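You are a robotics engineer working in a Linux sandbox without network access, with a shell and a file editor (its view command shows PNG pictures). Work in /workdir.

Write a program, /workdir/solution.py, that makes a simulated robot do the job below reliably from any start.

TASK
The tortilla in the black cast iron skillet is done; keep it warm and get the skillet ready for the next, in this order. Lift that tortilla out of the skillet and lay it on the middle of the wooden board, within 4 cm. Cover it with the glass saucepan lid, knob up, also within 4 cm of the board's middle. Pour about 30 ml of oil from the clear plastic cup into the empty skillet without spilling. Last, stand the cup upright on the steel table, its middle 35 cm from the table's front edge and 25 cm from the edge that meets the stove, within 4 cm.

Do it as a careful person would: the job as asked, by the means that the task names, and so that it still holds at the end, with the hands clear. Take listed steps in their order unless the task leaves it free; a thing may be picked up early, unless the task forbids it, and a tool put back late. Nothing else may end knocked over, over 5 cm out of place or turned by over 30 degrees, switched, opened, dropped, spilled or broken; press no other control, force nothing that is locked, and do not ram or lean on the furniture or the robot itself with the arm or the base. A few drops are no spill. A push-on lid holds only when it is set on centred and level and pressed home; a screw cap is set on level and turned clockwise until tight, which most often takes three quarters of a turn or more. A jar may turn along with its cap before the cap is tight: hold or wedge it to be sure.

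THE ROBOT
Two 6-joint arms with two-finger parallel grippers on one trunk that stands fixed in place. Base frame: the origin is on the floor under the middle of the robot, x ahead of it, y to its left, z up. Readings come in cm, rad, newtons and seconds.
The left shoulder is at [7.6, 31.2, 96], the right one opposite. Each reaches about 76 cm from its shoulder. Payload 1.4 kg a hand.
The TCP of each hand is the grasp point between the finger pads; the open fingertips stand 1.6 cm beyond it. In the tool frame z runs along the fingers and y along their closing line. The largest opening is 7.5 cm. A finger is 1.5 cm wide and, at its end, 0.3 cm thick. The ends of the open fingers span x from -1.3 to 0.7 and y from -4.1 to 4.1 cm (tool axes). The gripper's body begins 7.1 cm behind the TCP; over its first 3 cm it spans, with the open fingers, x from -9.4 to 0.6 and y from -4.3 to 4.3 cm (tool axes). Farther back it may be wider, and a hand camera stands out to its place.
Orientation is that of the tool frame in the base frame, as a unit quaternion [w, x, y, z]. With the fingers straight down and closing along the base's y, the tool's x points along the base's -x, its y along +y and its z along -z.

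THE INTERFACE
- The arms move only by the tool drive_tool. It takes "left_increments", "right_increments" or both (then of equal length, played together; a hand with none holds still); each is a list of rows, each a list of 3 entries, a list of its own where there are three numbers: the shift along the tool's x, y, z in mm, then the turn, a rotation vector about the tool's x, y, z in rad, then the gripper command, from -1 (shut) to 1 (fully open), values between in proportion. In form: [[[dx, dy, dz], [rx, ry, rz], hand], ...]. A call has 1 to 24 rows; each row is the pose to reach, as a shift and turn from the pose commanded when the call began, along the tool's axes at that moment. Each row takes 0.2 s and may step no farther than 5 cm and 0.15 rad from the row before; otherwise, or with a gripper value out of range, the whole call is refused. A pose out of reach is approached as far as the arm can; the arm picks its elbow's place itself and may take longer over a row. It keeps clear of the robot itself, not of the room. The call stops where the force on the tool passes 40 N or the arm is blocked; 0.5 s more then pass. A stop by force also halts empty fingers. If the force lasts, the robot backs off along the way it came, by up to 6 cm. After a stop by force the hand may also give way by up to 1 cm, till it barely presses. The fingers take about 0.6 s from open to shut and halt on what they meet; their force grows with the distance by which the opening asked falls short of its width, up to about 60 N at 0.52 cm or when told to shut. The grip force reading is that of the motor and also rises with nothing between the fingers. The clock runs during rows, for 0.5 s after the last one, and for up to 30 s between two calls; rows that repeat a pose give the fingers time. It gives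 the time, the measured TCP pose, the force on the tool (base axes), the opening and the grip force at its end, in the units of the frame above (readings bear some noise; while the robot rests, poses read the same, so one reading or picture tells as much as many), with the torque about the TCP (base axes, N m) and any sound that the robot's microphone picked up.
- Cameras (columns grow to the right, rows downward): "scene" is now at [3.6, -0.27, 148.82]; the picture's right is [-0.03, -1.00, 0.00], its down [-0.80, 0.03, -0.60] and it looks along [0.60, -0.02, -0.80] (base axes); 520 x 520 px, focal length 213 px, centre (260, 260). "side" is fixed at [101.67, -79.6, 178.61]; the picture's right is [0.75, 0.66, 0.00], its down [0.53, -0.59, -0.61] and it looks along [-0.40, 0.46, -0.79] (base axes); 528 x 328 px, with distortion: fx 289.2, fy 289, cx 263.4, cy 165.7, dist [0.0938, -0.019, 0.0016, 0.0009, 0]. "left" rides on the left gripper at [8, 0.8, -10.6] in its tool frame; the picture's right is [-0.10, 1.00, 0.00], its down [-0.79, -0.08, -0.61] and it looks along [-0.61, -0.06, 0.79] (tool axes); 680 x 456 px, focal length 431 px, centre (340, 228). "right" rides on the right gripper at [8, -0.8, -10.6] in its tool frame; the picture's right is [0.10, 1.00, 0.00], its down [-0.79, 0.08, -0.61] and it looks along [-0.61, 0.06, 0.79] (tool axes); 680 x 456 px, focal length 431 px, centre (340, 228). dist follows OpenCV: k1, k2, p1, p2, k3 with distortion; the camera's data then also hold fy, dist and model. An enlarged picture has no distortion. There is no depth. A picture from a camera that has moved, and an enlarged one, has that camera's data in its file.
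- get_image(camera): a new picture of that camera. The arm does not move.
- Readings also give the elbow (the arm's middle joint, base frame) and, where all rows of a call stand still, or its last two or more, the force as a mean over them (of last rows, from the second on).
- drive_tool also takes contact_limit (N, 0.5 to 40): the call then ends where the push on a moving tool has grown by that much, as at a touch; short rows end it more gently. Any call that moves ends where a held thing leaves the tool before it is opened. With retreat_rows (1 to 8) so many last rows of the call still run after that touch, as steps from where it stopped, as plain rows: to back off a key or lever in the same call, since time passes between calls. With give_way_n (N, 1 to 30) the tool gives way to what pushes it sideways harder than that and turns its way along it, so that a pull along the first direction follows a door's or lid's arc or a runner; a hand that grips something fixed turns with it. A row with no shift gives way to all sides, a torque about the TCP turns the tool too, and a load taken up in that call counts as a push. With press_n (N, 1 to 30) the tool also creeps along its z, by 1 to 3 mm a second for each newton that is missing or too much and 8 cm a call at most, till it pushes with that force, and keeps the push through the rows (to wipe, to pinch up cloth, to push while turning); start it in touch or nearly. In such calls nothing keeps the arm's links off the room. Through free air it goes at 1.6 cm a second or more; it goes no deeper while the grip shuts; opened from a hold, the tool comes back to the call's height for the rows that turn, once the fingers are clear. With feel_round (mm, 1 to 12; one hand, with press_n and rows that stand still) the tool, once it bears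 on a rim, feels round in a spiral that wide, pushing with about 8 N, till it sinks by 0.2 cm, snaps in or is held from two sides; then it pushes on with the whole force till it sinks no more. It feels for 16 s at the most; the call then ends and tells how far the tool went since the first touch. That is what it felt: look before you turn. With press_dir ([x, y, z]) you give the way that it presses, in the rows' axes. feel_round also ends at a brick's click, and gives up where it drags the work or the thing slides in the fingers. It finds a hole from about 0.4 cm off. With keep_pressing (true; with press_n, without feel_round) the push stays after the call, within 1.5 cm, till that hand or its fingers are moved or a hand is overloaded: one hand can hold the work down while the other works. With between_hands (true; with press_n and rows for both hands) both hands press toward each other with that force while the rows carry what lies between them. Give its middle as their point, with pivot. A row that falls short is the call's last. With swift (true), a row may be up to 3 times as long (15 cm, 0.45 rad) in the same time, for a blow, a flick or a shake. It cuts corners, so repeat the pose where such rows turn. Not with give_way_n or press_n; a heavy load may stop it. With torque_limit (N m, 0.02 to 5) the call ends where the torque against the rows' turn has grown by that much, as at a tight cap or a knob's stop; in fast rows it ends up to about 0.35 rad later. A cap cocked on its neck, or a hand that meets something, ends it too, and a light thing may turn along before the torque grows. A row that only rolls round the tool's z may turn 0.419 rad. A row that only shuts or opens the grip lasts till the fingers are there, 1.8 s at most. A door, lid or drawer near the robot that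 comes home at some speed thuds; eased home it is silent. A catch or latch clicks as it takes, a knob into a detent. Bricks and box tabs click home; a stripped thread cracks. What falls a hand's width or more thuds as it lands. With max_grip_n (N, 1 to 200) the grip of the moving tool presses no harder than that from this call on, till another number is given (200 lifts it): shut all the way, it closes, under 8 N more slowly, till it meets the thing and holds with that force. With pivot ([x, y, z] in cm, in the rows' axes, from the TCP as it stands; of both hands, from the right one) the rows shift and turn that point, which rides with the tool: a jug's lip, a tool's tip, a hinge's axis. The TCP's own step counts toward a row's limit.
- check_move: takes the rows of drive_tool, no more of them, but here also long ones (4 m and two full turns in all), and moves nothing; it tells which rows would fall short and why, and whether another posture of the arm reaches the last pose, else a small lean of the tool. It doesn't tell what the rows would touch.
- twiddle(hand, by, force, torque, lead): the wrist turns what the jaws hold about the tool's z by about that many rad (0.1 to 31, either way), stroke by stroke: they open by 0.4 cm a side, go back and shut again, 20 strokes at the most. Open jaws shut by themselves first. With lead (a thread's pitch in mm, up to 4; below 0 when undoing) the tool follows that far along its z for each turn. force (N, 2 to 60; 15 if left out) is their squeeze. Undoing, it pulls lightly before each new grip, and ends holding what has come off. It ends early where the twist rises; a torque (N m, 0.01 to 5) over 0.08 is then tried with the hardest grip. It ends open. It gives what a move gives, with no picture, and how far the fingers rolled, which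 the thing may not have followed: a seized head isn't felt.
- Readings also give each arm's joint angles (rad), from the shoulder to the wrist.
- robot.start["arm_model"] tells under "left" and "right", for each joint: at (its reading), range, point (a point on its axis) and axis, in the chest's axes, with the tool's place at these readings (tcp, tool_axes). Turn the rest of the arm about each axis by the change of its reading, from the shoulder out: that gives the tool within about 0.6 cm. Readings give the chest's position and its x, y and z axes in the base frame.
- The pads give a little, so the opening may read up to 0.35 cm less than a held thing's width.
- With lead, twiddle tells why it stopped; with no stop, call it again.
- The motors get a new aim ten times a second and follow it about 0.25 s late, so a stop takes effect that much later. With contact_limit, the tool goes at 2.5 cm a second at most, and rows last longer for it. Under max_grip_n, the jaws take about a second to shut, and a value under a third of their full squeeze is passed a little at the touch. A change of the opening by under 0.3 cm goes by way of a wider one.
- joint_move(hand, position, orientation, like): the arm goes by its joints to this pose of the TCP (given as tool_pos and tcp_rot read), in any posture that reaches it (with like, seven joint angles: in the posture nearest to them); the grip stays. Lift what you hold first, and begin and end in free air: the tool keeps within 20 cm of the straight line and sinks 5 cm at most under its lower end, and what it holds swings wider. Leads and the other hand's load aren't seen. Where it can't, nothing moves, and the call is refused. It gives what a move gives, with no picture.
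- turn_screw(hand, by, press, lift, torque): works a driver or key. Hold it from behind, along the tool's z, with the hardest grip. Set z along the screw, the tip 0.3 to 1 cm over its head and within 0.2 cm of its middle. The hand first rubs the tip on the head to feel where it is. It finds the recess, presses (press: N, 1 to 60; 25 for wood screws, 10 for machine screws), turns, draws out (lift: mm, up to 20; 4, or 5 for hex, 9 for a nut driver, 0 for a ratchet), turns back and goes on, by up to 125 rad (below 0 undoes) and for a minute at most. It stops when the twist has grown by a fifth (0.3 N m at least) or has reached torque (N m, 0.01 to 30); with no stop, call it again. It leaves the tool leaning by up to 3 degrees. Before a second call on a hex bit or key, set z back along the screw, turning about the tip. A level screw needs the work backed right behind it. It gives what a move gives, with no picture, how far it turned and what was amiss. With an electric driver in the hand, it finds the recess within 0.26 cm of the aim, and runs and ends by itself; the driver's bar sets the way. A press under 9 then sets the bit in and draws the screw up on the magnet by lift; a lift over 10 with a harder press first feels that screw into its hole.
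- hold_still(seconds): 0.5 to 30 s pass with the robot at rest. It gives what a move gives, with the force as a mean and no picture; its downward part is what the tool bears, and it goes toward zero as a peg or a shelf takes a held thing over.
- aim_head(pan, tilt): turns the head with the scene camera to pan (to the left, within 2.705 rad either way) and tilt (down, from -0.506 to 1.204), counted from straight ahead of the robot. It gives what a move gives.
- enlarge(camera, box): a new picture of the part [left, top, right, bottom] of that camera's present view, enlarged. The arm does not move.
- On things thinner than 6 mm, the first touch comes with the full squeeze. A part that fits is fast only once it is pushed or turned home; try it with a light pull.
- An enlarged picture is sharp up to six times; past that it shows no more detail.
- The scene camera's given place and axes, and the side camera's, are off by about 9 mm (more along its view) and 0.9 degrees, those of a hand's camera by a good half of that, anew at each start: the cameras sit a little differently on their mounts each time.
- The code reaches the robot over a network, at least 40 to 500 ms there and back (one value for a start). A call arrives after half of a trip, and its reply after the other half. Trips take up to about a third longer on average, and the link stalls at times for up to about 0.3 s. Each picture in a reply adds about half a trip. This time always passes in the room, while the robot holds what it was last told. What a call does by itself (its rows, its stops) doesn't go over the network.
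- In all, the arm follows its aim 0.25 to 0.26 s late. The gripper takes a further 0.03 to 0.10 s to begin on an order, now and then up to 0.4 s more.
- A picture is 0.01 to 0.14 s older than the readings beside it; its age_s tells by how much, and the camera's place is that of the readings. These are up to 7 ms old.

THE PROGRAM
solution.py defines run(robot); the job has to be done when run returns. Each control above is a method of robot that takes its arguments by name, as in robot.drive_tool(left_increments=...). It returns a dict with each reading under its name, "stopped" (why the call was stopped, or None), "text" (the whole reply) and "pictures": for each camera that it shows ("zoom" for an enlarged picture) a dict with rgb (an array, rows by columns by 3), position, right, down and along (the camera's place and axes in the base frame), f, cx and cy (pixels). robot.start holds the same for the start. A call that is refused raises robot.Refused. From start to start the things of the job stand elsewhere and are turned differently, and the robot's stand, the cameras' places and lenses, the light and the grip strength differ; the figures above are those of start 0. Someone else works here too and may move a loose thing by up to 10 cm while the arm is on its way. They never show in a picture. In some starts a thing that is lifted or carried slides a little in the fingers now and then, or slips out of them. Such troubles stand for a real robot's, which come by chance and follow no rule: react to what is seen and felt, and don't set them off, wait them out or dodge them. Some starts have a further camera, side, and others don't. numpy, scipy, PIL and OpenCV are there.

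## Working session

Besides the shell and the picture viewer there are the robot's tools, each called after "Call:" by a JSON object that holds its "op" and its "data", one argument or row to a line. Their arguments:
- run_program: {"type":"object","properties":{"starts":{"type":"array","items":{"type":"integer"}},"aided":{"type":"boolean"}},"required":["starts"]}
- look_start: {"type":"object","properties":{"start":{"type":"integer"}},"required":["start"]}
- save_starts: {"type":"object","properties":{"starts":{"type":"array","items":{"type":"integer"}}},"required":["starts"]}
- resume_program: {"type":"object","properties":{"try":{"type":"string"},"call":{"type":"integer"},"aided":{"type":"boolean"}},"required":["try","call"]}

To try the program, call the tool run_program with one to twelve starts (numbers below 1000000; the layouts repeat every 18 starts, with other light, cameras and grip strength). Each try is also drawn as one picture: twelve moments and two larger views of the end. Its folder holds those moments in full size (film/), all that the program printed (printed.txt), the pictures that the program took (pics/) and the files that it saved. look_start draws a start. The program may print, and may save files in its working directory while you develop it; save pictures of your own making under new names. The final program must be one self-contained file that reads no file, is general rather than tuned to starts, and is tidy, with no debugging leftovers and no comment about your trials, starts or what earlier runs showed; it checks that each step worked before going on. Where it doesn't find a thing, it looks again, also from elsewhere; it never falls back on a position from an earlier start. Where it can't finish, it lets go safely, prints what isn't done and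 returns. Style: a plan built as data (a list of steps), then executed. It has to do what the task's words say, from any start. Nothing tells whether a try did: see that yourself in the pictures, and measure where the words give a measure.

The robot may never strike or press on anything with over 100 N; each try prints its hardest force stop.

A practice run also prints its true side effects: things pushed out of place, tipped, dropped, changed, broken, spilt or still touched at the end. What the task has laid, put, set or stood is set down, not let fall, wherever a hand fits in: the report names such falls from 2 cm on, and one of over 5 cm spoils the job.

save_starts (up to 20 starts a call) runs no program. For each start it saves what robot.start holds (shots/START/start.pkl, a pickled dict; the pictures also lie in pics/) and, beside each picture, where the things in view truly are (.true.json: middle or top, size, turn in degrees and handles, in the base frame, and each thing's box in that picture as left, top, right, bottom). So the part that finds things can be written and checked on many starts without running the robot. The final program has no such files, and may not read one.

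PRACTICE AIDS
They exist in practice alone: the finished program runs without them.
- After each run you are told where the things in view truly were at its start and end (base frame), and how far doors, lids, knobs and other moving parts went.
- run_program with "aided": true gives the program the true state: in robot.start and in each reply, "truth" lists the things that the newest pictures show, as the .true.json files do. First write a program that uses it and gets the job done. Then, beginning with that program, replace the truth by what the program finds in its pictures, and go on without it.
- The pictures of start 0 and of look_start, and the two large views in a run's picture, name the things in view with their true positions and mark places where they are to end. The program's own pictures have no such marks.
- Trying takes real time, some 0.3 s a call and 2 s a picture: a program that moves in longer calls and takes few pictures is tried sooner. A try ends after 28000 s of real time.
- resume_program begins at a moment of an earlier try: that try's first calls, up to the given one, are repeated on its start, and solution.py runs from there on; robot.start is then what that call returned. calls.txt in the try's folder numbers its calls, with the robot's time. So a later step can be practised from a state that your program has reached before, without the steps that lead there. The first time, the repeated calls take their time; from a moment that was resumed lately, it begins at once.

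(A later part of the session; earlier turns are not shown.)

```bash
cd /workdir; cat build.sh; ./build.sh; wc solution.py; cat solution.py | sed -n 1,420p
```

```text
#!/bin/sh
cd /workdir
cat src/*.py > solution.py
[ "$1" = dev ] && cat dev/hook.py >> solution.py
[ -n "$2" ] && cat dev/fault.py >> solution.py && echo "$2" >> solution.py
python3 -m py_compile solution.py && wc -l solution.py
1227 solution.py
 1227  6212 54524 solution.py
from collections import namedtuple
from copy import copy
from functools import partial

import cv2
import numpy as np
from scipy.spatial.transform import Rotation

UP = np.array([0.0, 0.0, 1.0])
rad = np.radians

OIL_WANTED = 30.0
CUP_FROM_FRONT, CUP_FROM_STOVE = 35.0, 25.0


class Trouble(Exception):
    """A step did not work out."""


# ---------------------------------------------------------------- geometry

def unit(v):
    v = np.asarray(v, float)
    return v / np.linalg.norm(v)


def at(xy, z):
    return np.array([xy[0], xy[1], z], float)


def apart(a, b):
    """Distance between two points, seen from above."""
    return float(np.hypot(a[0] - b[0], a[1] - b[1]))


def heading(azimuth):
    return np.array([np.cos(azimuth), np.sin(azimuth), 0.0])


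def turn(axis, angle):
    return Rotation.from_rotvec(unit(axis) * angle).as_matrix()


def rotvec(matrix):
    return Rotation.from_matrix(matrix).as_rotvec()


def from_rotvec(vector):
    return Rotation.from_rotvec(vector).as_matrix()


def leaning(azimuth, lean):
    """Tool axes with a level closing line and the fingers `lean` off the vertical, toward `azimuth`."""
    z = np.sin(lean) * heading(azimuth) - np.cos(lean) * UP
    y = heading(azimuth + np.pi / 2)
    return np.column_stack([np.cross(y, z), y, z])


# ---------------------------------------------------------------- the arms

class Chain:
    """Forward and inverse kinematics of one arm."""

    ELBOW_STRAIGHT = 0.25

    def __init__(self, model, chest):
        self.joints = [i for i, axis in enumerate(model["axis"]) if np.linalg.norm(axis) > 0.5]
        self.zero = np.array(model["at"])[self.joints]
        self.low, self.high = np.array(model["range"])[self.joints].T
        self.low[2] = self.ELBOW_STRAIGHT
        self.points = np.array(model["point"])[self.joints] + chest
        self.axes = np.array([unit(model["axis"][i]) for i in self.joints])
        self.tcp = np.array(model["tcp"]) + chest
        self.tool = Rotation.from_matrix(np.array(model["tool_axes"]).T).as_matrix()
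        self.foot = self.points[0]

    def forward(self, angles):
        R, t, points, axes = np.eye(3), np.zeros(3), [], []
        steps = from_rotvec(self.axes * (angles - self.zero)[:, None])
        for point, axis, step in zip(self.points, self.axes, steps):
            points.append(R @ point + t)
            axes.append(R @ axis)
            t = t + R @ (point - step @ point)
            R = R @ step
        return R @ self.tcp + t, R @ self.tool, np.array(points), np.array(axes)

    def solve(self, p, R):
        """Joint angles for a pose, or None if it is out of reach."""
        angles = np.array([self.axes[0, 2] * self.azimuth(p), 0.7, 1.2, 0.6, 1.57, 0.0])
        for _ in range(20):
            tcp, tool, points, axes = self.forward(angles)
            miss = np.r_[p - tcp, 20 * rotvec(R @ tool.T)]
            if np.linalg.norm(miss) < 0.05:
                return angles
            J = np.vstack([np.cross(axes, tcp - points).T, 20 * axes.T])
            step = J.T @ np.linalg.solve(J @ J.T + 0.3 * np.eye(6), miss)
            angles = np.clip(angles + step * min(1.0, 0.5 / np.abs(step).max()), self.low, self.high)
        return None

    def slack(self, p, R):
        """How far the elbow stays from straight at a pose, in rad; 0 where the pose is out of reach."""
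        angles = self.solve(p, R)
        if angles is None or np.minimum(angles - self.low, self.high - angles).min() < 0.1:
            return 0.0
        return float(angles[2] - self.ELBOW_STRAIGHT)

    def azimuth(self, p):
        return float(np.arctan2(p[1] - self.foot[1], p[0] - self.foot[0]))


class Arm:
    """One arm, driven in the base frame.

    `aim` is the pose that it has last been told, `reads_high` how far its readings lie above the true tool.
    """

    TRAVEL_HEIGHT = 104.0

    def __init__(self, link, hand):
        self.link, self.hand = link, hand
        self.side = 1 if hand == "left" else -1
        self.chain = Chain(link.robot.start["arm_model"][hand], np.array(link.state["chest position"]))
        self.aim, self.aim_known = self.pose(), True
        self.grip = 1.0
        self.reads_high = 0.0
        self.parked = False

    def reading(self, name):
        return self.link.state[f"{self.hand}_{name}"]

    def pose(self):
        w, x, y, z = self.reading("tcp_rot")
        return np.array(self.reading("tool_pos")), Rotation.from_quat([x, y, z, w]).as_matrix()

    def gap(self):
        return float(self.reading("finger_gap"))

    def follow(self, poses, **options):
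        """Runs through the poses, one a row. Returns why it stopped early, or None."""
        self.parked = False
        for first in range(0, len(poses), 24):
            part = poses[first:first + 24]
            p0, R0 = self.aim
            rows = [[(10 * R0.T @ (p - p0)).tolist(), rotvec(R0.T @ R).tolist(), self.grip] for p, R in part]
            reply = self.link.call("drive_tool", **{f"{self.hand}_increments": rows}, **options)
            stopped = reply["stopped"] or ("out of reach" if "out of reach" in reply["text"] else None)
            self.aim = part[-1]
            if stopped and "now the measured one" in stopped:
                self.aim, self.aim_known = self.pose(), True
                return stopped
            if stopped:
                here = self.pose()[0]
                self.aim = here, min(part, key=lambda pose: np.linalg.norm(pose[0] - here))[1]
                self.aim_known = False
                return stopped
            if "press_n" in options:
                self.aim, self.aim_known = (self.pose()[0], self.aim[1]), False
        return None

    def retake_aim(self):
        """After a stop or a press the aim is only roughly known; in free air this gives it anew."""
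        if self.aim_known:
            return
        p, R = self.pose()
        x, y, z, w = Rotation.from_matrix(R).as_quat()
        try:
            self.link.call("joint_move", hand=self.hand, position=p.tolist(), orientation=[w, x, y, z],
                           like=self.reading("joint angles"))
        except self.link.robot.Refused:
            return
        self.aim, self.aim_known = (p, R), True

    def sweep(self, p, R, pace):
        """Poses from the aim to (p, R), swinging round the arm's foot and easing in and out."""
        foot, (p0, R0) = self.chain.foot, self.aim
        a0, a1 = self.chain.azimuth(p0), self.chain.azimuth(p)
        r0, r1 = apart(p0, foot), apart(p, foot)
        own = turn(UP, -a0) @ R0
        twist = rotvec(turn(UP, -a1) @ R @ own.T)
        length = np.linalg.norm([r1 - r0, (a1 - a0) * max(r0, r1), p[2] - p0[2]])
        angle = np.linalg.norm(twist) + abs(a1 - a0)
        count = max(2, int(np.ceil(1.6 * max(length / 4.5, angle / 0.14) / pace)))
        poses = []
        for s in (1 - np.cos(np.pi * np.arange(1, count + 1) / count)) / 2:
            a = a0 + s * (a1 - a0)
            place = at(foot + (r0 + s * (r1 - r0)) * heading(a), p0[2] + s * (p[2] - p0[2]))
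            poses.append((place, turn(UP, a) @ from_rotvec(s * twist) @ own))
        return poses

    def run_through(self, poses, **options):
        stopped = self.follow(poses, **options)
        if stopped and stopped != "out of reach":
            raise Trouble(f"the {self.hand} arm was stopped: {stopped}")

    def move(self, p, R=None, pace=0.8):
        self.run_through(self.sweep(p, self.aim[1] if R is None else R, pace))

    def lead_to(self, p, R, pace):
        """Shifts the aim by what the tool lacks of (p, R), which keeps the lead that the soft joints need."""
        here, axes = self.pose()
        self.move(self.aim[0] + p - here, R @ axes.T @ self.aim[1], pace)
        return p - self.pose()[0]

    def settle_at(self, p, R, pace, within):
        """Leads the tool to (p, R), again and again while the friction or a load keeps it from there."""
        for _ in range(3):
            miss = p - self.pose()[0]
            if np.linalg.norm(miss) < within or (miss[2] < 0 and self.bears_down()):
                return
            self.lead_to(p, R, pace)

    def bears_down(self):
        return self.aim[0][2] < self.pose()[0][2] - 1.3

    def descend(self, p, R, heights, pace=0.3):
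        """Comes straight down by way of these heights over (p, R). Returns False if something is in the way."""
        self.lead_to(p + heights[0] * UP, R, 2 * pace)
        for height in heights[1:]:
            miss = self.lead_to(at(p, min(p[2] + height, self.pose()[0][2])), R, pace)
            if miss[2] < -1.0 and self.bears_down():
                return False
        self.settle_at(p + heights[-1] * UP, R, pace, within=0.35)
        return np.linalg.norm(p + heights[-1] * UP - self.pose()[0]) < 1.2

    def feel_down(self, p, R):
        """Goes down by small steps until the tool halts on something, which is expected at about (p, R).

        Returns the aim with which the tool was a step above that.
        """
        clear, halts = self.aim, 0
        for _ in range(12):
            height, aim = self.pose()[0][2], self.aim
            self.lead_to(at(p, height - 0.5), R, pace=0.1)
            now = self.pose()[0][2]
            halts = halts + 1 if height - now < 0.2 else 0
            clear = clear if halts else aim
            if now < p[2] - 1.1 or halts >= (2 if now < p[2] + 0.6 else 3):
                break
        return clear

    def pressing(self, force):
        return dict(press_n=force, press_dir=(self.aim[1].T @ -UP).tolist())

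    def press_level(self, p, R, force):
        """Presses the open fingertips down at (p, R) and rolls the hand until both bear alike."""
        left = R[:, 1]
        ahead = np.cross(left, UP)
        for count in range(12):
            here, axes = self.pose()
            twist = self.reading("moment") @ ahead if count else 0.0
            if count > 3 and abs(twist) < 0.11:
                return
            roll = rad(np.clip(twist / 0.17, -2.0, 2.0))
            pitch = rotvec(R @ axes.T) @ left
            goal = self.aim[0] + at(p - here, 0), from_rotvec(roll * ahead + pitch * left) @ self.aim[1]
            if self.follow(self.sweep(*goal, 0.3) + [goal] * 5, **self.pressing(force)):
                raise Trouble(f"the {self.hand} hand was stopped while pressing")

    def raised(self, p, R, z):
        """The pose at height z over p, drawn in toward the robot as far as the reach demands."""
        inward = -heading(self.chain.azimuth(p))
        for shift in range(0, 16):
            if self.chain.slack(at(p, z) + shift * inward, R) > 0.2:
                return at(p, z) + shift * inward, R
        return at(p, z), R

    def lift(self, by, pace):
        """Goes straight up."""
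        top = self.pose()[0][2] + by
        for _ in range(3):
            lacking = top - self.pose()[0][2]
            if lacking > 1.0:
                self.move(self.aim[0] + lacking * UP, pace=pace)
        self.retake_aim()

    def rise(self, z, pace=0.6):
        """Goes straight up at first, then on to height z."""
        start, R = self.pose()[0], self.aim[1]
        self.lift(min(z - start[2], 3.5), pace / 2)
        if self.pose()[0][2] < z - 1.0:
            self.move(*self.raised(start, R, z), pace=pace)

    def open_on_the_way(self, opening):
        self.grip = float(np.clip(opening / 3.75 - 1, -1, 1))

    def fingers(self, opening, **options):
        """Opens to `opening` cm; 0 shuts with a full squeeze."""
        self.open_on_the_way(opening)
        self.follow([self.aim] * 5, **options)

    def park(self, swing=0.9):
        """Takes the empty hand aside, out of the head's view."""
        if self.parked != swing:
            self.rise(self.TRAVEL_HEIGHT - 3, pace=0.8)
            azimuth = self.side * swing
            place = at(self.chain.foot + 27 * heading(azimuth), self.TRAVEL_HEIGHT + 1)
            self.move(place, leaning(azimuth, rad(20)))
            self.parked = swing


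# ---------------------------------------------------------------- pictures

class View:
    """A picture with its camera. `fix` corrects the camera's axes, in the camera's own frame."""

    def __init__(self, picture, fix=np.eye(3)):
        self.rgb = np.asarray(picture["rgb"], np.float32)
        self.eye = np.asarray(picture["position"], float)
        self.axes = np.column_stack([picture["right"], picture["down"], picture["along"]]) @ fix
        self.f = float(picture["f"])
        self.middle = np.array([picture["cx"], picture["cy"]]) - 0.5

    def advanced(self, by):
        """The same picture, with its camera `by` cm farther along the view."""
        view = copy(self)
        view.eye = self.eye + by * self.axes[:, 2]
        return view

    def project(self, points):
        d = (np.asarray(points, float) - self.eye) @ self.axes
        return self.middle + self.f * d[..., :2] / np.maximum(d[..., 2:], 1e-3)

    def ray(self, pixels):
        d = (np.asarray(pixels, float) - self.middle) / self.f
        return d @ self.axes[:, :2].T + self.axes[:, 2]

    def on_plane(self, pixels, z):
        d = self.ray(pixels)
        return self.eye + d * (z - self.eye[2]) / d[..., 2:]

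    def scale(self, point):
        """Pixels to the cm at a point."""
        return self.f / np.linalg.norm(point - self.eye)

    def sample(self, image, points, outside=0.0):
        """Values of `image` at a table (rows by columns) of points."""
        uv = self.project(points).astype(np.float32)
        return cv2.remap(image, uv[..., 0], uv[..., 1], cv2.INTER_LINEAR,
                         borderMode=cv2.BORDER_CONSTANT, borderValue=(outside,) * 4)

    def logs(self, blur=0.7):
        """The picture as logarithms, in which light and colour cast are mere offsets."""
        return np.log(cv2.GaussianBlur(self.rgb, (0, 0), blur) + 6)

    def edges(self, blur):
        """Each pixel's edge as a vector of at most unit length, at twice the angle of its normal."""
        logs = self.logs(blur)
        logs = np.dstack([logs, 1.5 * (logs[..., 1] - logs[..., 2])])
        gx, gy = cv2.Sobel(logs, -1, 1, 0), cv2.Sobel(logs, -1, 0, 1)
        xx, yy, xy = (gx * gx).sum(2), (gy * gy).sum(2), (gx * gy).sum(2)
        return np.dstack([xx - yy, 2 * xy]) / (xx + yy + 2 * np.median(xx + yy) + 1e-6)[..., None]


def grid(centre, half, step):
    """Points of a level square round `centre`."""
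    ticks = np.arange(-half, half + step / 2, step)
    x, y = np.meshgrid(ticks, ticks, indexing="ij")
    return centre + np.dstack([x, y, 0 * x])


def circle(radius, z, count=60, span=(0, 2 * np.pi)):
    """An arc round the vertical axis, as points and their tangents."""
    a = span[0] + (span[1] - span[0]) * (np.arange(count) + 0.5) / count
    return np.stack([np.column_stack([radius * np.cos(a), radius * np.sin(a), np.full(count, z)]),
                     np.column_stack([-np.sin(a), np.cos(a), np.zeros(count)])], axis=1)


def segment(start, end, count=15):
    points = np.linspace(start, end, count)
    return np.stack([points, np.tile(unit(end - start), (count, 1))], axis=1)


def agreement(view, edges, outline, places):
    """How well the picture's edges follow an outline set at each of the places: 1 at best, 0 by chance."""
    scores = []
    for part in np.array_split(places.reshape(-1, 3), 1 + places.size // 12000):
        points = part[:, None] + outline[:, 0]
        along = view.project(points + 0.05 * outline[:, 1]) - view.project(points)
        tx, ty = along[..., 0], along[..., 1]
        seen = view.sample(edges, points)
        scores.append((((ty * ty - tx * tx) * seen[..., 0] - 2 * tx * ty * seen[..., 1])
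                       / (tx * tx + ty * ty + 1e-12)).mean(1))
    return np.concatenate(scores).reshape(places.shape[:-1])


def peaks(scores, places, count, spacing):
    """The best places, no two nearer than `spacing`."""
    scores, places = scores.ravel().copy(), places.reshape(-1, 3)
    found = []
    for _ in range(count):
        best = int(np.argmax(scores))
        found.append(places[best])
        scores[np.linalg.norm(places - places[best], axis=1) < spacing] = -np.inf
    return found


def blobs(mask, least):
    """Masks of the connected patches of at least `least` pixels, the largest first."""
    count, labels, stats, _ = cv2.connectedComponentsWithStats(mask.astype(np.uint8), connectivity=4)
    order = sorted(range(1, count), key=lambda i: -stats[i, cv2.CC_STAT_AREA])
    return [labels == i for i in order if stats[i, cv2.CC_STAT_AREA] >= least]


def hull(shape, pixels):
    """A mask of the convex hull of these pixels."""
    return cv2.fillConvexPoly(np.zeros(shape[:2], np.float32), cv2.convexHull(pixels.astype(np.int32)), 1.0)


def disc(size):
    return cv2.getStructuringElement(cv2.MORPH_ELLIPSE, (size, size))


def opened(mask, size):
    return cv2.morphologyEx(mask.astype(np.uint8), cv2.MORPH_OPEN, disc(size)) > 0


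def grown(mask, size):
    return cv2.dilate(mask.astype(np.uint8), disc(size)) > 0
```

```bash
cd /workdir; sed -n 420,830p solution.py
```

```text
# ---------------------------------------------------------------- finding things in a picture

TABLE_TOP, EDGE_ROUNDING = 90.0, 1.3
BOARD_SIZE, BOARD_TOP = np.array([25.0, 36.0]), TABLE_TOP + 2.2
TORTILLA_RADIUS = 7.0
SKILLET_RADIUS, SKILLET_HEIGHT, SKILLET_FLOOR = 12.9, 4.7, TABLE_TOP + 0.5
HANDLE_END, HANDLE_HEIGHT = 25.4, 6.8
FLOOR_RADIUS, FLOOR_STEP, PUDDLE_DEPTH = 9.5, 0.05, 0.265
LID_RADIUS, KNOB_RADIUS, KNOB_HEIGHT = 9.0, 2.17, 5.2
CUP_RADIUS, CUP_FOOT_RADIUS, CUP_HEIGHT = 5.8, 4.3, 7.7
FINGER_TIP, HAND_CAMERA = np.array([0.55, 0.0, 1.5]), np.array([8.0, 0.0, -10.6])


def rectangle(size):
    corners = [at(size * signs / 2, 0) for signs in np.array([(1, 1), (1, -1), (-1, -1), (-1, 1)])]
    return np.concatenate([segment(a, b, 22)[1:-1] for a, b in zip(corners, corners[1:] + corners[:1])])


OUTLINES = {
    "board": rectangle(BOARD_SIZE),
    "tortilla": circle(TORTILLA_RADIUS, 0.1),
    "skillet": np.concatenate([circle(SKILLET_RADIUS, SKILLET_HEIGHT, 100), circle(10.9, 0.5, 30)]),
    "lid": np.concatenate([circle(LID_RADIUS, 1.0), circle(KNOB_RADIUS, KNOB_HEIGHT, 30)]),
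    "cup": np.concatenate([circle(CUP_RADIUS - 0.07, CUP_HEIGHT - 0.1), circle(4.6, 1.8, 30)]),
}


def turned(outline, angle):
    return outline @ turn(UP, angle).T


def match(view, edges, outline, guess, half):
    """The place within `half` cm of the guess at which the outline fits best, and how well it does."""
    places = grid(guess, half, 0.3)
    scores = agreement(view, edges, outline, places)
    places = grid(places.reshape(-1, 3)[scores.argmax()], 0.7, 0.07)
    scores = agreement(view, edges, outline, places)
    weights = np.maximum(scores - scores.max() + 0.08, 0)
    return np.tensordot(weights, places, 2) / weights.sum(), float(scores.max())


def wood(view, places):
    """How much redder than its surroundings the picture is at these places."""
    logs = view.logs(1.0)
    redness = logs[..., 0] - logs[..., 1]
    return view.sample(redness - np.median(redness), places)


def spot_boards(view, centre, half):
    """Middle and turn of each board-sized patch of wood."""
    step = 0.5
    places = grid(at(centre, BOARD_TOP - 1), half, step)
    found = []
    for patch in blobs(opened(wood(view, places) > 0.08, 7), 0.4 * BOARD_SIZE.prod() / step ** 2):
        middle, sides, angle = cv2.minAreaRect(places[patch][:, :2].astype(np.float32))
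        angle = rad(angle) + (np.pi / 2 if sides[0] > sides[1] else 0)
        found.append((at(middle, BOARD_TOP), (angle + np.pi / 2) % np.pi - np.pi / 2))
    return found


def spot_tortilla(view, places, step):
    """Middle of the palest broad patch at these places, and its area as a share of a flat tortilla's."""
    logs = view.logs(max(0.8, 0.2 * view.scale(places.mean((0, 1)))))
    pale = view.sample(2 * logs[..., 1] - logs[..., 0], places)
    core = cv2.erode(pale, disc(int(4 / step) | 1), borderValue=0)
    seed = np.unravel_index(core.argmax(), core.shape)
    patch = next(blob for blob in blobs(opened(pale > core.max() - 0.14, 3), 1) if blob[seed])
    patch = hull(patch.shape, np.argwhere(patch)[:, ::-1].copy()) > 0
    return places[patch].mean(0), patch.sum() * step ** 2 / (np.pi * TORTILLA_RADIUS ** 2)


def handle_direction(view, edges, skillet):
    side = np.array([(15.0, 0.87, 4.75), (22.7, 1.45, 5.7), (HANDLE_END, 0.6, 6.4)])
    side = np.concatenate([segment(side[0], side[1], 12), segment(side[1], side[2], 4)])
    places = grid(skillet, 0.3, 0.3)
    return max(rad(np.arange(360)), key=lambda angle: np.minimum(
        *(agreement(view, edges, turned(side * [1, sign, 1], angle), places) for sign in (1, -1))).max())


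def first_edge(view, start, outward, length):
    """The first straight edge of the table top beyond `start`, as a point on it and its outward normal."""
    brightness = view.logs().mean(2)
    across, along = np.arange(0, 32, 0.1), np.linspace(-length / 2, length / 2, 80)
    trials = []
    for angle in outward + rad(np.arange(-6, 6.1, 0.5)):
        places = start + across[:, None, None] * heading(angle) + along[:, None] * heading(angle + np.pi / 2)
        strip = view.sample(brightness, places, np.nan)
        steps = np.abs(np.median(np.nan_to_num(strip[5:] - strip[:-5]), axis=1))
        trials.append(((steps ** 2).sum(), angle, steps))
    _, angle, steps = max(trials, key=lambda trial: trial[0])
    strong = np.flatnonzero(steps > 0.22)
    if len(strong) == 0:
        return None
    return start + (across[strong[0]] + EDGE_ROUNDING) * heading(angle), heading(angle)


def spot_fingertip(view, p, R):
    """The pixel of the tip of the shut fingers, which stand dark before the board."""
    tip = p + R @ FINGER_TIP
    pixel, scale = view.project(tip), view.scale(tip)
    way = unit(pixel - view.project(p - 2 * R[:, 2]))
    brightness = view.logs(1.5)[..., 0]
    rows, columns = np.nonzero(opened(brightness < np.percentile(brightness, 80) - 0.55, 5))
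    offsets = (np.column_stack([columns, rows]) - pixel) / scale
    ahead, aside = offsets @ way, offsets @ [-way[1], way[0]]
    near = (np.abs(ahead) < 3) & (np.abs(aside) < 2.6)
    if near.sum() < 0.3 * scale ** 2:
        return None
    end = near & (ahead > ahead[near].max() - 0.12)
    if np.ptp(aside[end]) > 0.9 or ahead[end].max() > 2.8 or np.abs(aside[end]).max() > 2.4:
        return None
    return pixel + scale * offsets[end].mean(0)


def floor_places(skillet):
    return grid(at(skillet, SKILLET_FLOOR), FLOOR_RADIUS, FLOOR_STEP)


def floor_map(view, skillet):
    """The fine detail and the brightness of the picture over the skillet's floor."""
    sharp = view.logs(0.8).mean(2)
    soft = cv2.GaussianBlur(sharp, (0, 0), 2.0)
    return np.moveaxis(view.sample(np.dstack([sharp - soft, soft]), floor_places(skillet)), 2, 0)


def glints(view, dry, skillet, cup):
    """What glints on the skillet's floor and did not when it was `dry`, from 0 to 1; NaN where it is hidden."""
    places = floor_places(skillet)
    fine, bright = floor_map(view, skillet)
    shade = bright - dry[1]
    at_rim = view.on_plane(view.project(places), TABLE_TOP + SKILLET_HEIGHT)
    seen = np.linalg.norm((places - skillet)[..., :2], axis=2) < FLOOR_RADIUS
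    seen &= np.linalg.norm((at_rim - skillet)[..., :2], axis=2) < SKILLET_RADIUS - 0.9
    seen &= ~grown(view.sample(hull(view.rgb.shape, view.project(np.vstack(cup))), places) > 0.5, 15)
    seen &= ~grown(shade < np.median(shade[seen]) - 0.35, 15)
    strength = np.minimum(fine, fine - dry[0]) / (4.5 * np.median(np.abs(fine[seen])) + 1e-6)
    return np.where(seen, np.clip(strength, 0, 1), np.nan).astype(np.float32)


def trace_round(glint, centre, count=120):
    """The glinting points of the brightest smooth line that runs round `centre` in a map of the floor."""
    radii = np.arange(1.2, 8.6, 0.04)
    points = centre + circle(1.0, 0.0, count)[:, :1, :2] * radii[:, None]
    rows, columns = np.moveaxis(((points + FLOOR_RADIUS) / FLOOR_STEP).astype(np.float32), 2, 0)
    polar = cv2.remap(glint, columns, rows, cv2.INTER_LINEAR, borderValue=np.nan)
    gains = np.nan_to_num(polar - 0.25) * np.sqrt(radii)
    bends = 2 * (np.subtract.outer(radii, radii) / (radii[:, None] * 2 * np.pi / count)) ** 2
    totals, sources = np.zeros(len(radii)), []
    for gain in np.vstack([gains, gains]):
        sources.append((totals - bends).argmax(1))
        totals = (totals - bends).max(1) + gain
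    path = [totals.argmax()]
    for source in sources[:0:-1]:
        path.insert(0, source[path[0]])
    line = np.arange(count), np.roll(path[count // 2:-count // 2], count // 2)
    return points[line][np.nan_to_num(polar[line]) > 0.6]


def puddle_radius(glint, centre):
    """Radius of the puddle whose edge glints round `centre` in a map of the floor; 0 if there is none."""
    for _ in range(2):
        points = near = trace_round(glint, centre)
        for _ in range(3):
            if len(near) < 25:
                return 0.0
            terms = np.column_stack([2 * near, np.ones(len(near))])
            *centre, rest = np.linalg.lstsq(terms, (near ** 2).sum(1), rcond=None)[0]
            radius = np.sqrt(rest + np.dot(centre, centre))
            near = points[np.abs(np.linalg.norm(points - centre, axis=1) - radius) < 0.12 * radius + 0.1]
    return float(radius)


# ---------------------------------------------------------------- looking round

class Link:
    """The robot, with its newest readings."""

    def __init__(self, robot):
        self.robot, self.state = robot, robot.start

    def call(self, name, **arguments):
        reply = getattr(self.robot, name)(**arguments)
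        if "left_tool_pos" in reply:
            self.state = reply
        return reply


class Head:
    """The head camera. It turns to what it looks at, so that one correction holds everywhere.

    `fix` corrects its axes, `ahead` its place along the view.
    """

    EYE_AHEAD = 9.0

    def __init__(self, link):
        picture = link.robot.start["pictures"]["scene"]
        self.link, self.fix, self.ahead, self.aim = link, np.eye(3), 0.0, None
        self.neck = picture["position"] - self.EYE_AHEAD * heading(link.state["head pan, tilt"][0]) + UP
        self.f, self.middle = picture["f"], np.array([picture["cx"], picture["cy"]])

    def look(self, point, radius):
        """An enlarged view of `radius` cm round the point."""
        x, y, z = point - self.neck
        out = np.hypot(x, y) - self.EYE_AHEAD
        aim = float(np.arctan2(y, x)), float(min(1.2, np.arctan2(-z, out)))
        if aim != self.aim:
            self.link.call("aim_head", pan=aim[0], tilt=aim[1])
            self.aim = aim
        offset = np.round(self.f * self.fix[2, :2])
        half = min(int(self.f * radius / np.hypot(out, z)), *(self.middle - np.abs(offset)))
        box = [int(edge) for sign in (-1, 1) for edge in self.middle + offset + sign * half]
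        picture = self.link.call("enlarge", camera="scene", box=box)["pictures"]["zoom"]
        return View(picture, self.fix).advanced(self.ahead)

    def line_up(self, view, pixel, point):
        """Corrects the axes so that this pixel of the view shows the point."""
        seen, true = unit(view.ray(pixel)) @ view.axes, unit(point - view.eye) @ view.axes
        self.fix = self.fix @ from_rotvec(np.cross(seen, true))


class Kitchen:
    """Finds the things of the job, and keeps where they were last seen."""

    SIZES = {"board": 22, "skillet": 19, "tortilla": 9, "lid": 11, "cup": 8}
    BLURS = {"board": 0.17, "skillet": 0.14, "tortilla": 0.25, "lid": 0.11, "cup": 0.08}
    SURE = {"board": 0.62, "skillet": 0.52, "lid": 0.56, "cup": 0.54}
    OUTLOOKS = [((58, -14), 66), ((58, -50), 42), ((58, 22), 42), ((78, -14), 42)]

    def __init__(self, head, clear_view):
        self.head, self.clear_view = head, clear_view
        self.places = {}
        self.board_turn = self.handle_turn = self.tortilla_spread = 0.0
        self.view = self.edges = None

    def outline(self, name):
        return turned(OUTLINES[name], self.board_turn if name == "board" else 0.0)

    def resting(self, name, points):
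        """The points, set to the height at which the thing would rest there."""
        points = np.array(points, float)
        z = np.full(points.shape[:-1], BOARD_TOP if name == "board" else TABLE_TOP)
        if name in ("tortilla", "lid") and "board" in self.places:
            local = (points - self.places["board"]) @ turn(UP, self.board_turn)
            z = np.where(np.all(np.abs(local[..., :2]) < BOARD_SIZE / 2, axis=-1), BOARD_TOP, z)
        if name == "tortilla" and "skillet" in self.places:
            inside = np.linalg.norm((points - self.places["skillet"])[..., :2], axis=-1) < SKILLET_RADIUS
            z = np.where(inside, SKILLET_FLOOR, z)
        points[..., 2] = z
        return points

    def look(self, name, place, radius):
        point = place + (0 if name == "board" else 2.5) * UP
        self.view = self.head.look(point, radius)
        self.edges = self.view.edges(max(0.8, self.BLURS[name] * self.view.scale(point)))

    def inspect(self, name, guess, half=3.0):
        """Looks closely within `half` cm of the guess, and notes the thing if it is there."""
        self.look(name, guess, self.SIZES[name] + half)
        if name == "tortilla":
            place, self.tortilla_spread = spot_tortilla(self.view, grid(guess, self.SIZES[name] + half, 0.2), 0.2)
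            sure = 0.35 < self.tortilla_spread < 1.35 and apart(place, guess) < half + 1
        else:
            place, score = match(self.view, self.edges, self.outline(name), guess, half)
            if name == "board":
                place, score = self.fit_board(place)
            sure = score > self.SURE[name]
        if sure:
            height = self.resting(name, place)[2]
            self.places[name] = self.resting(name, self.view.on_plane(self.view.project(place), height))
        return sure

    def fit_board(self, guess):
        """Fits the board's place and turn and, by its size, the camera's place along the view."""
        def fit(angle, by):
            return match(self.view.advanced(by), self.edges, turned(OUTLINES["board"], angle), guess, 2.0)

        angle, by = self.board_turn, 0.0
        for _ in range(2):
            angle = max(angle + rad(np.arange(-3, 3.1)), key=lambda angle: fit(angle, by)[1])
            by = max(np.arange(-4, 4.1, 0.5) - self.head.ahead, key=lambda by: fit(angle, by)[1])
        place, score = fit(angle, by)
        if score > self.SURE["board"]:
            self.board_turn, self.view = angle, self.view.advanced(by)
            self.head.ahead += by
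        return place, score

    def candidates(self, name, centre, radius):
        """The likeliest places of the thing in a wide view."""
        self.look(name, at(centre, TABLE_TOP), radius)
        if name == "board":
            for place, self.board_turn in spot_boards(self.view, centre, radius):
                yield place
            return
        places = grid(at(centre, TABLE_TOP), radius, 0.5)
        places = places[(places[:, 0, 0] > 25) & (places[:, 0, 0] < 95)]
        if name == "tortilla":
            yield self.resting(name, spot_tortilla(self.view, places[:, places[0, :, 1] < 25], 0.5)[0])
            return
        places = self.resting(name, places.reshape(-1, 3))
        if name in ("lid", "cup") and "skillet" in self.places:
            places = places[np.linalg.norm(places - self.places["skillet"], axis=1) > SKILLET_RADIUS + 3]
        yield from peaks(agreement(self.view, self.edges, OUTLINES[name], places), places, 2, 6.0)

    def search(self, name):
        """Looks where the thing was last seen, then round there, then all over the table and the stove."""
        last = self.places.get(name)
        if last is not None and self.inspect(name, last):
            return True
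        for centre, radius in ([] if last is None else [(last, self.SIZES[name] + 16)]) + self.OUTLOOKS:
            if any(self.inspect(name, guess) for guess in self.candidates(name, centre, radius)):
                return True
        return False

    def find(self, name, expected=None):
        if expected is not None:
            self.places[name] = self.resting(name, expected)
        if not self.search(name):
            self.clear_view()
            if not self.search(name):
                raise Trouble(f"the {name} is not to be seen")
        return self.places[name]

    def still_there(self, name):
        """Whether what the hand leaves visible of the thing lies where it was last seen."""
        place = self.places[name]
        self.look(name, place, self.SIZES[name] + 3)
        score = agreement(self.view, self.edges, self.outline(name), grid(place, 0.6, 0.15)).max()
        return score > (0.5 if name == "board" else 0.2)

    def find_skillet(self):
        """Finds the skillet and, where that is news, the way its handle points."""
        last, place = self.places.get("skillet"), self.find("skillet")
        if last is None or apart(last, place) > 1.0:
            self.look("skillet", place, HANDLE_END + 2)
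            self.handle_turn = handle_direction(self.view, self.edges, place)
        return place

    def find_cup_spot(self):
        """The spot for the cup, measured from the table's front edge and its edge at the stove."""
        board = self.places["board"]
        for radius, back in ((60, 0), (48, 5), (66, 10)):
            view = self.head.look(at(board + [12, 8, 0], TABLE_TOP), radius)
            front = first_edge(view, at(board + [6 + back, 40, 0], TABLE_TOP), np.pi, 36)
            stove = first_edge(view, at(board + [32, 4 + back, 0], TABLE_TOP), -np.pi / 2, 34)
            if front and stove and abs(front[1] @ stove[1]) < 0.06:
                sides = [front[0] @ front[1] - CUP_FROM_FRONT, stove[0] @ stove[1] - CUP_FROM_STOVE]
                return at(np.linalg.solve([front[1][:2], stove[1][:2]], sides), TABLE_TOP)
        raise Trouble("the table's edges are not to be seen")

    def obstacles(self, without=None):
        """Points on the tops of the things that a low hand might meet."""
        x, y = np.meshgrid(*(np.linspace(-side / 2, side / 2, 20) for side in BOARD_SIZE))
        handle = [segment(np.array([SKILLET_RADIUS, side, SKILLET_HEIGHT]),
                          np.array([HANDLE_END, side, HANDLE_HEIGHT]))[:, 0] for side in (-1.4, 1.4)]
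        shapes = {
            "board": turned(np.column_stack([x.ravel(), y.ravel(), 0 * x.ravel()]), self.board_turn),
            "skillet": np.vstack([circle(SKILLET_RADIUS, SKILLET_HEIGHT)[:, 0],
                                  turned(np.vstack(handle), self.handle_turn)]),
            "lid": np.vstack([circle(r, z)[:, 0] for r, z in ((LID_RADIUS, 1.5), (6, 2.8), (KNOB_RADIUS, 5.8))]),
            "cup": circle(CUP_RADIUS, CUP_HEIGHT)[:, 0],
        }
        return np.vstack([shape + self.places[name] for name, shape in shapes.items()
                          if name != without and name in self.places])


# ---------------------------------------------------------------- choosing poses

PINCH_OFFSET = 2.8
CUP_GRIP_RADIUS, CUP_GRIP_HEIGHT, CUP_GRIP_AHEAD, CUP_WALL_SLOPE = 5.45, 6.3, 0.7, rad(10)
DRY_TILT, LAST_TILT = rad(40), rad(68)
LIP_UPRIGHT, LIP_HIGH, LIP_LOW = 16.5, 14.5, 10.0


class Grip(namedtuple("Grip", "name place azimuth lean p R")):
    """The pose (p, R) in which the tool holds a thing that stands at `place`."""

    def moved(self, place, azimuth):
        turning = turn(UP, azimuth - self.azimuth)
        return self._replace(place=place, azimuth=azimuth, p=place + turning @ (self.p - self.place),
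                             R=turning @ self.R)


def pinch_pose(tortilla, azimuth, lean):
    """Open fingertips on the near half of a tortilla."""
    R = leaning(azimuth, lean)
    return tortilla - PINCH_OFFSET * heading(azimuth) + 0.2 * UP - R @ FINGER_TIP, R


def knob_pose(lid, azimuth, lean):
    """The knob of the lid between the pads."""
    R = leaning(azimuth, lean)
    return lid + KNOB_HEIGHT * UP + R @ [0.0, 0.0, -0.1], R


def wall_pose(cup, azimuth, lean):
    """The left wall of the cup between the pads."""
    ahead, left = heading(azimuth), heading(azimuth + np.pi / 2)
    p = cup + CUP_GRIP_RADIUS * left + CUP_GRIP_AHEAD * ahead + CUP_GRIP_HEIGHT * UP
    return p, turn(ahead, -CUP_WALL_SLOPE) @ leaning(azimuth, lean)


def pour_pose(spot, azimuth, lean, tilt, height):
    """The held cup tilted over its right lip, which is `height` above the spot."""
    p, R = wall_pose(CUP_RADIUS * heading(azimuth + np.pi / 2) - CUP_HEIGHT * UP, azimuth, lean)
    tilting = turn(heading(azimuth), tilt)
    return spot + height * UP + tilting @ p, tilting @ R


def held_cup(p, R, lean):
```

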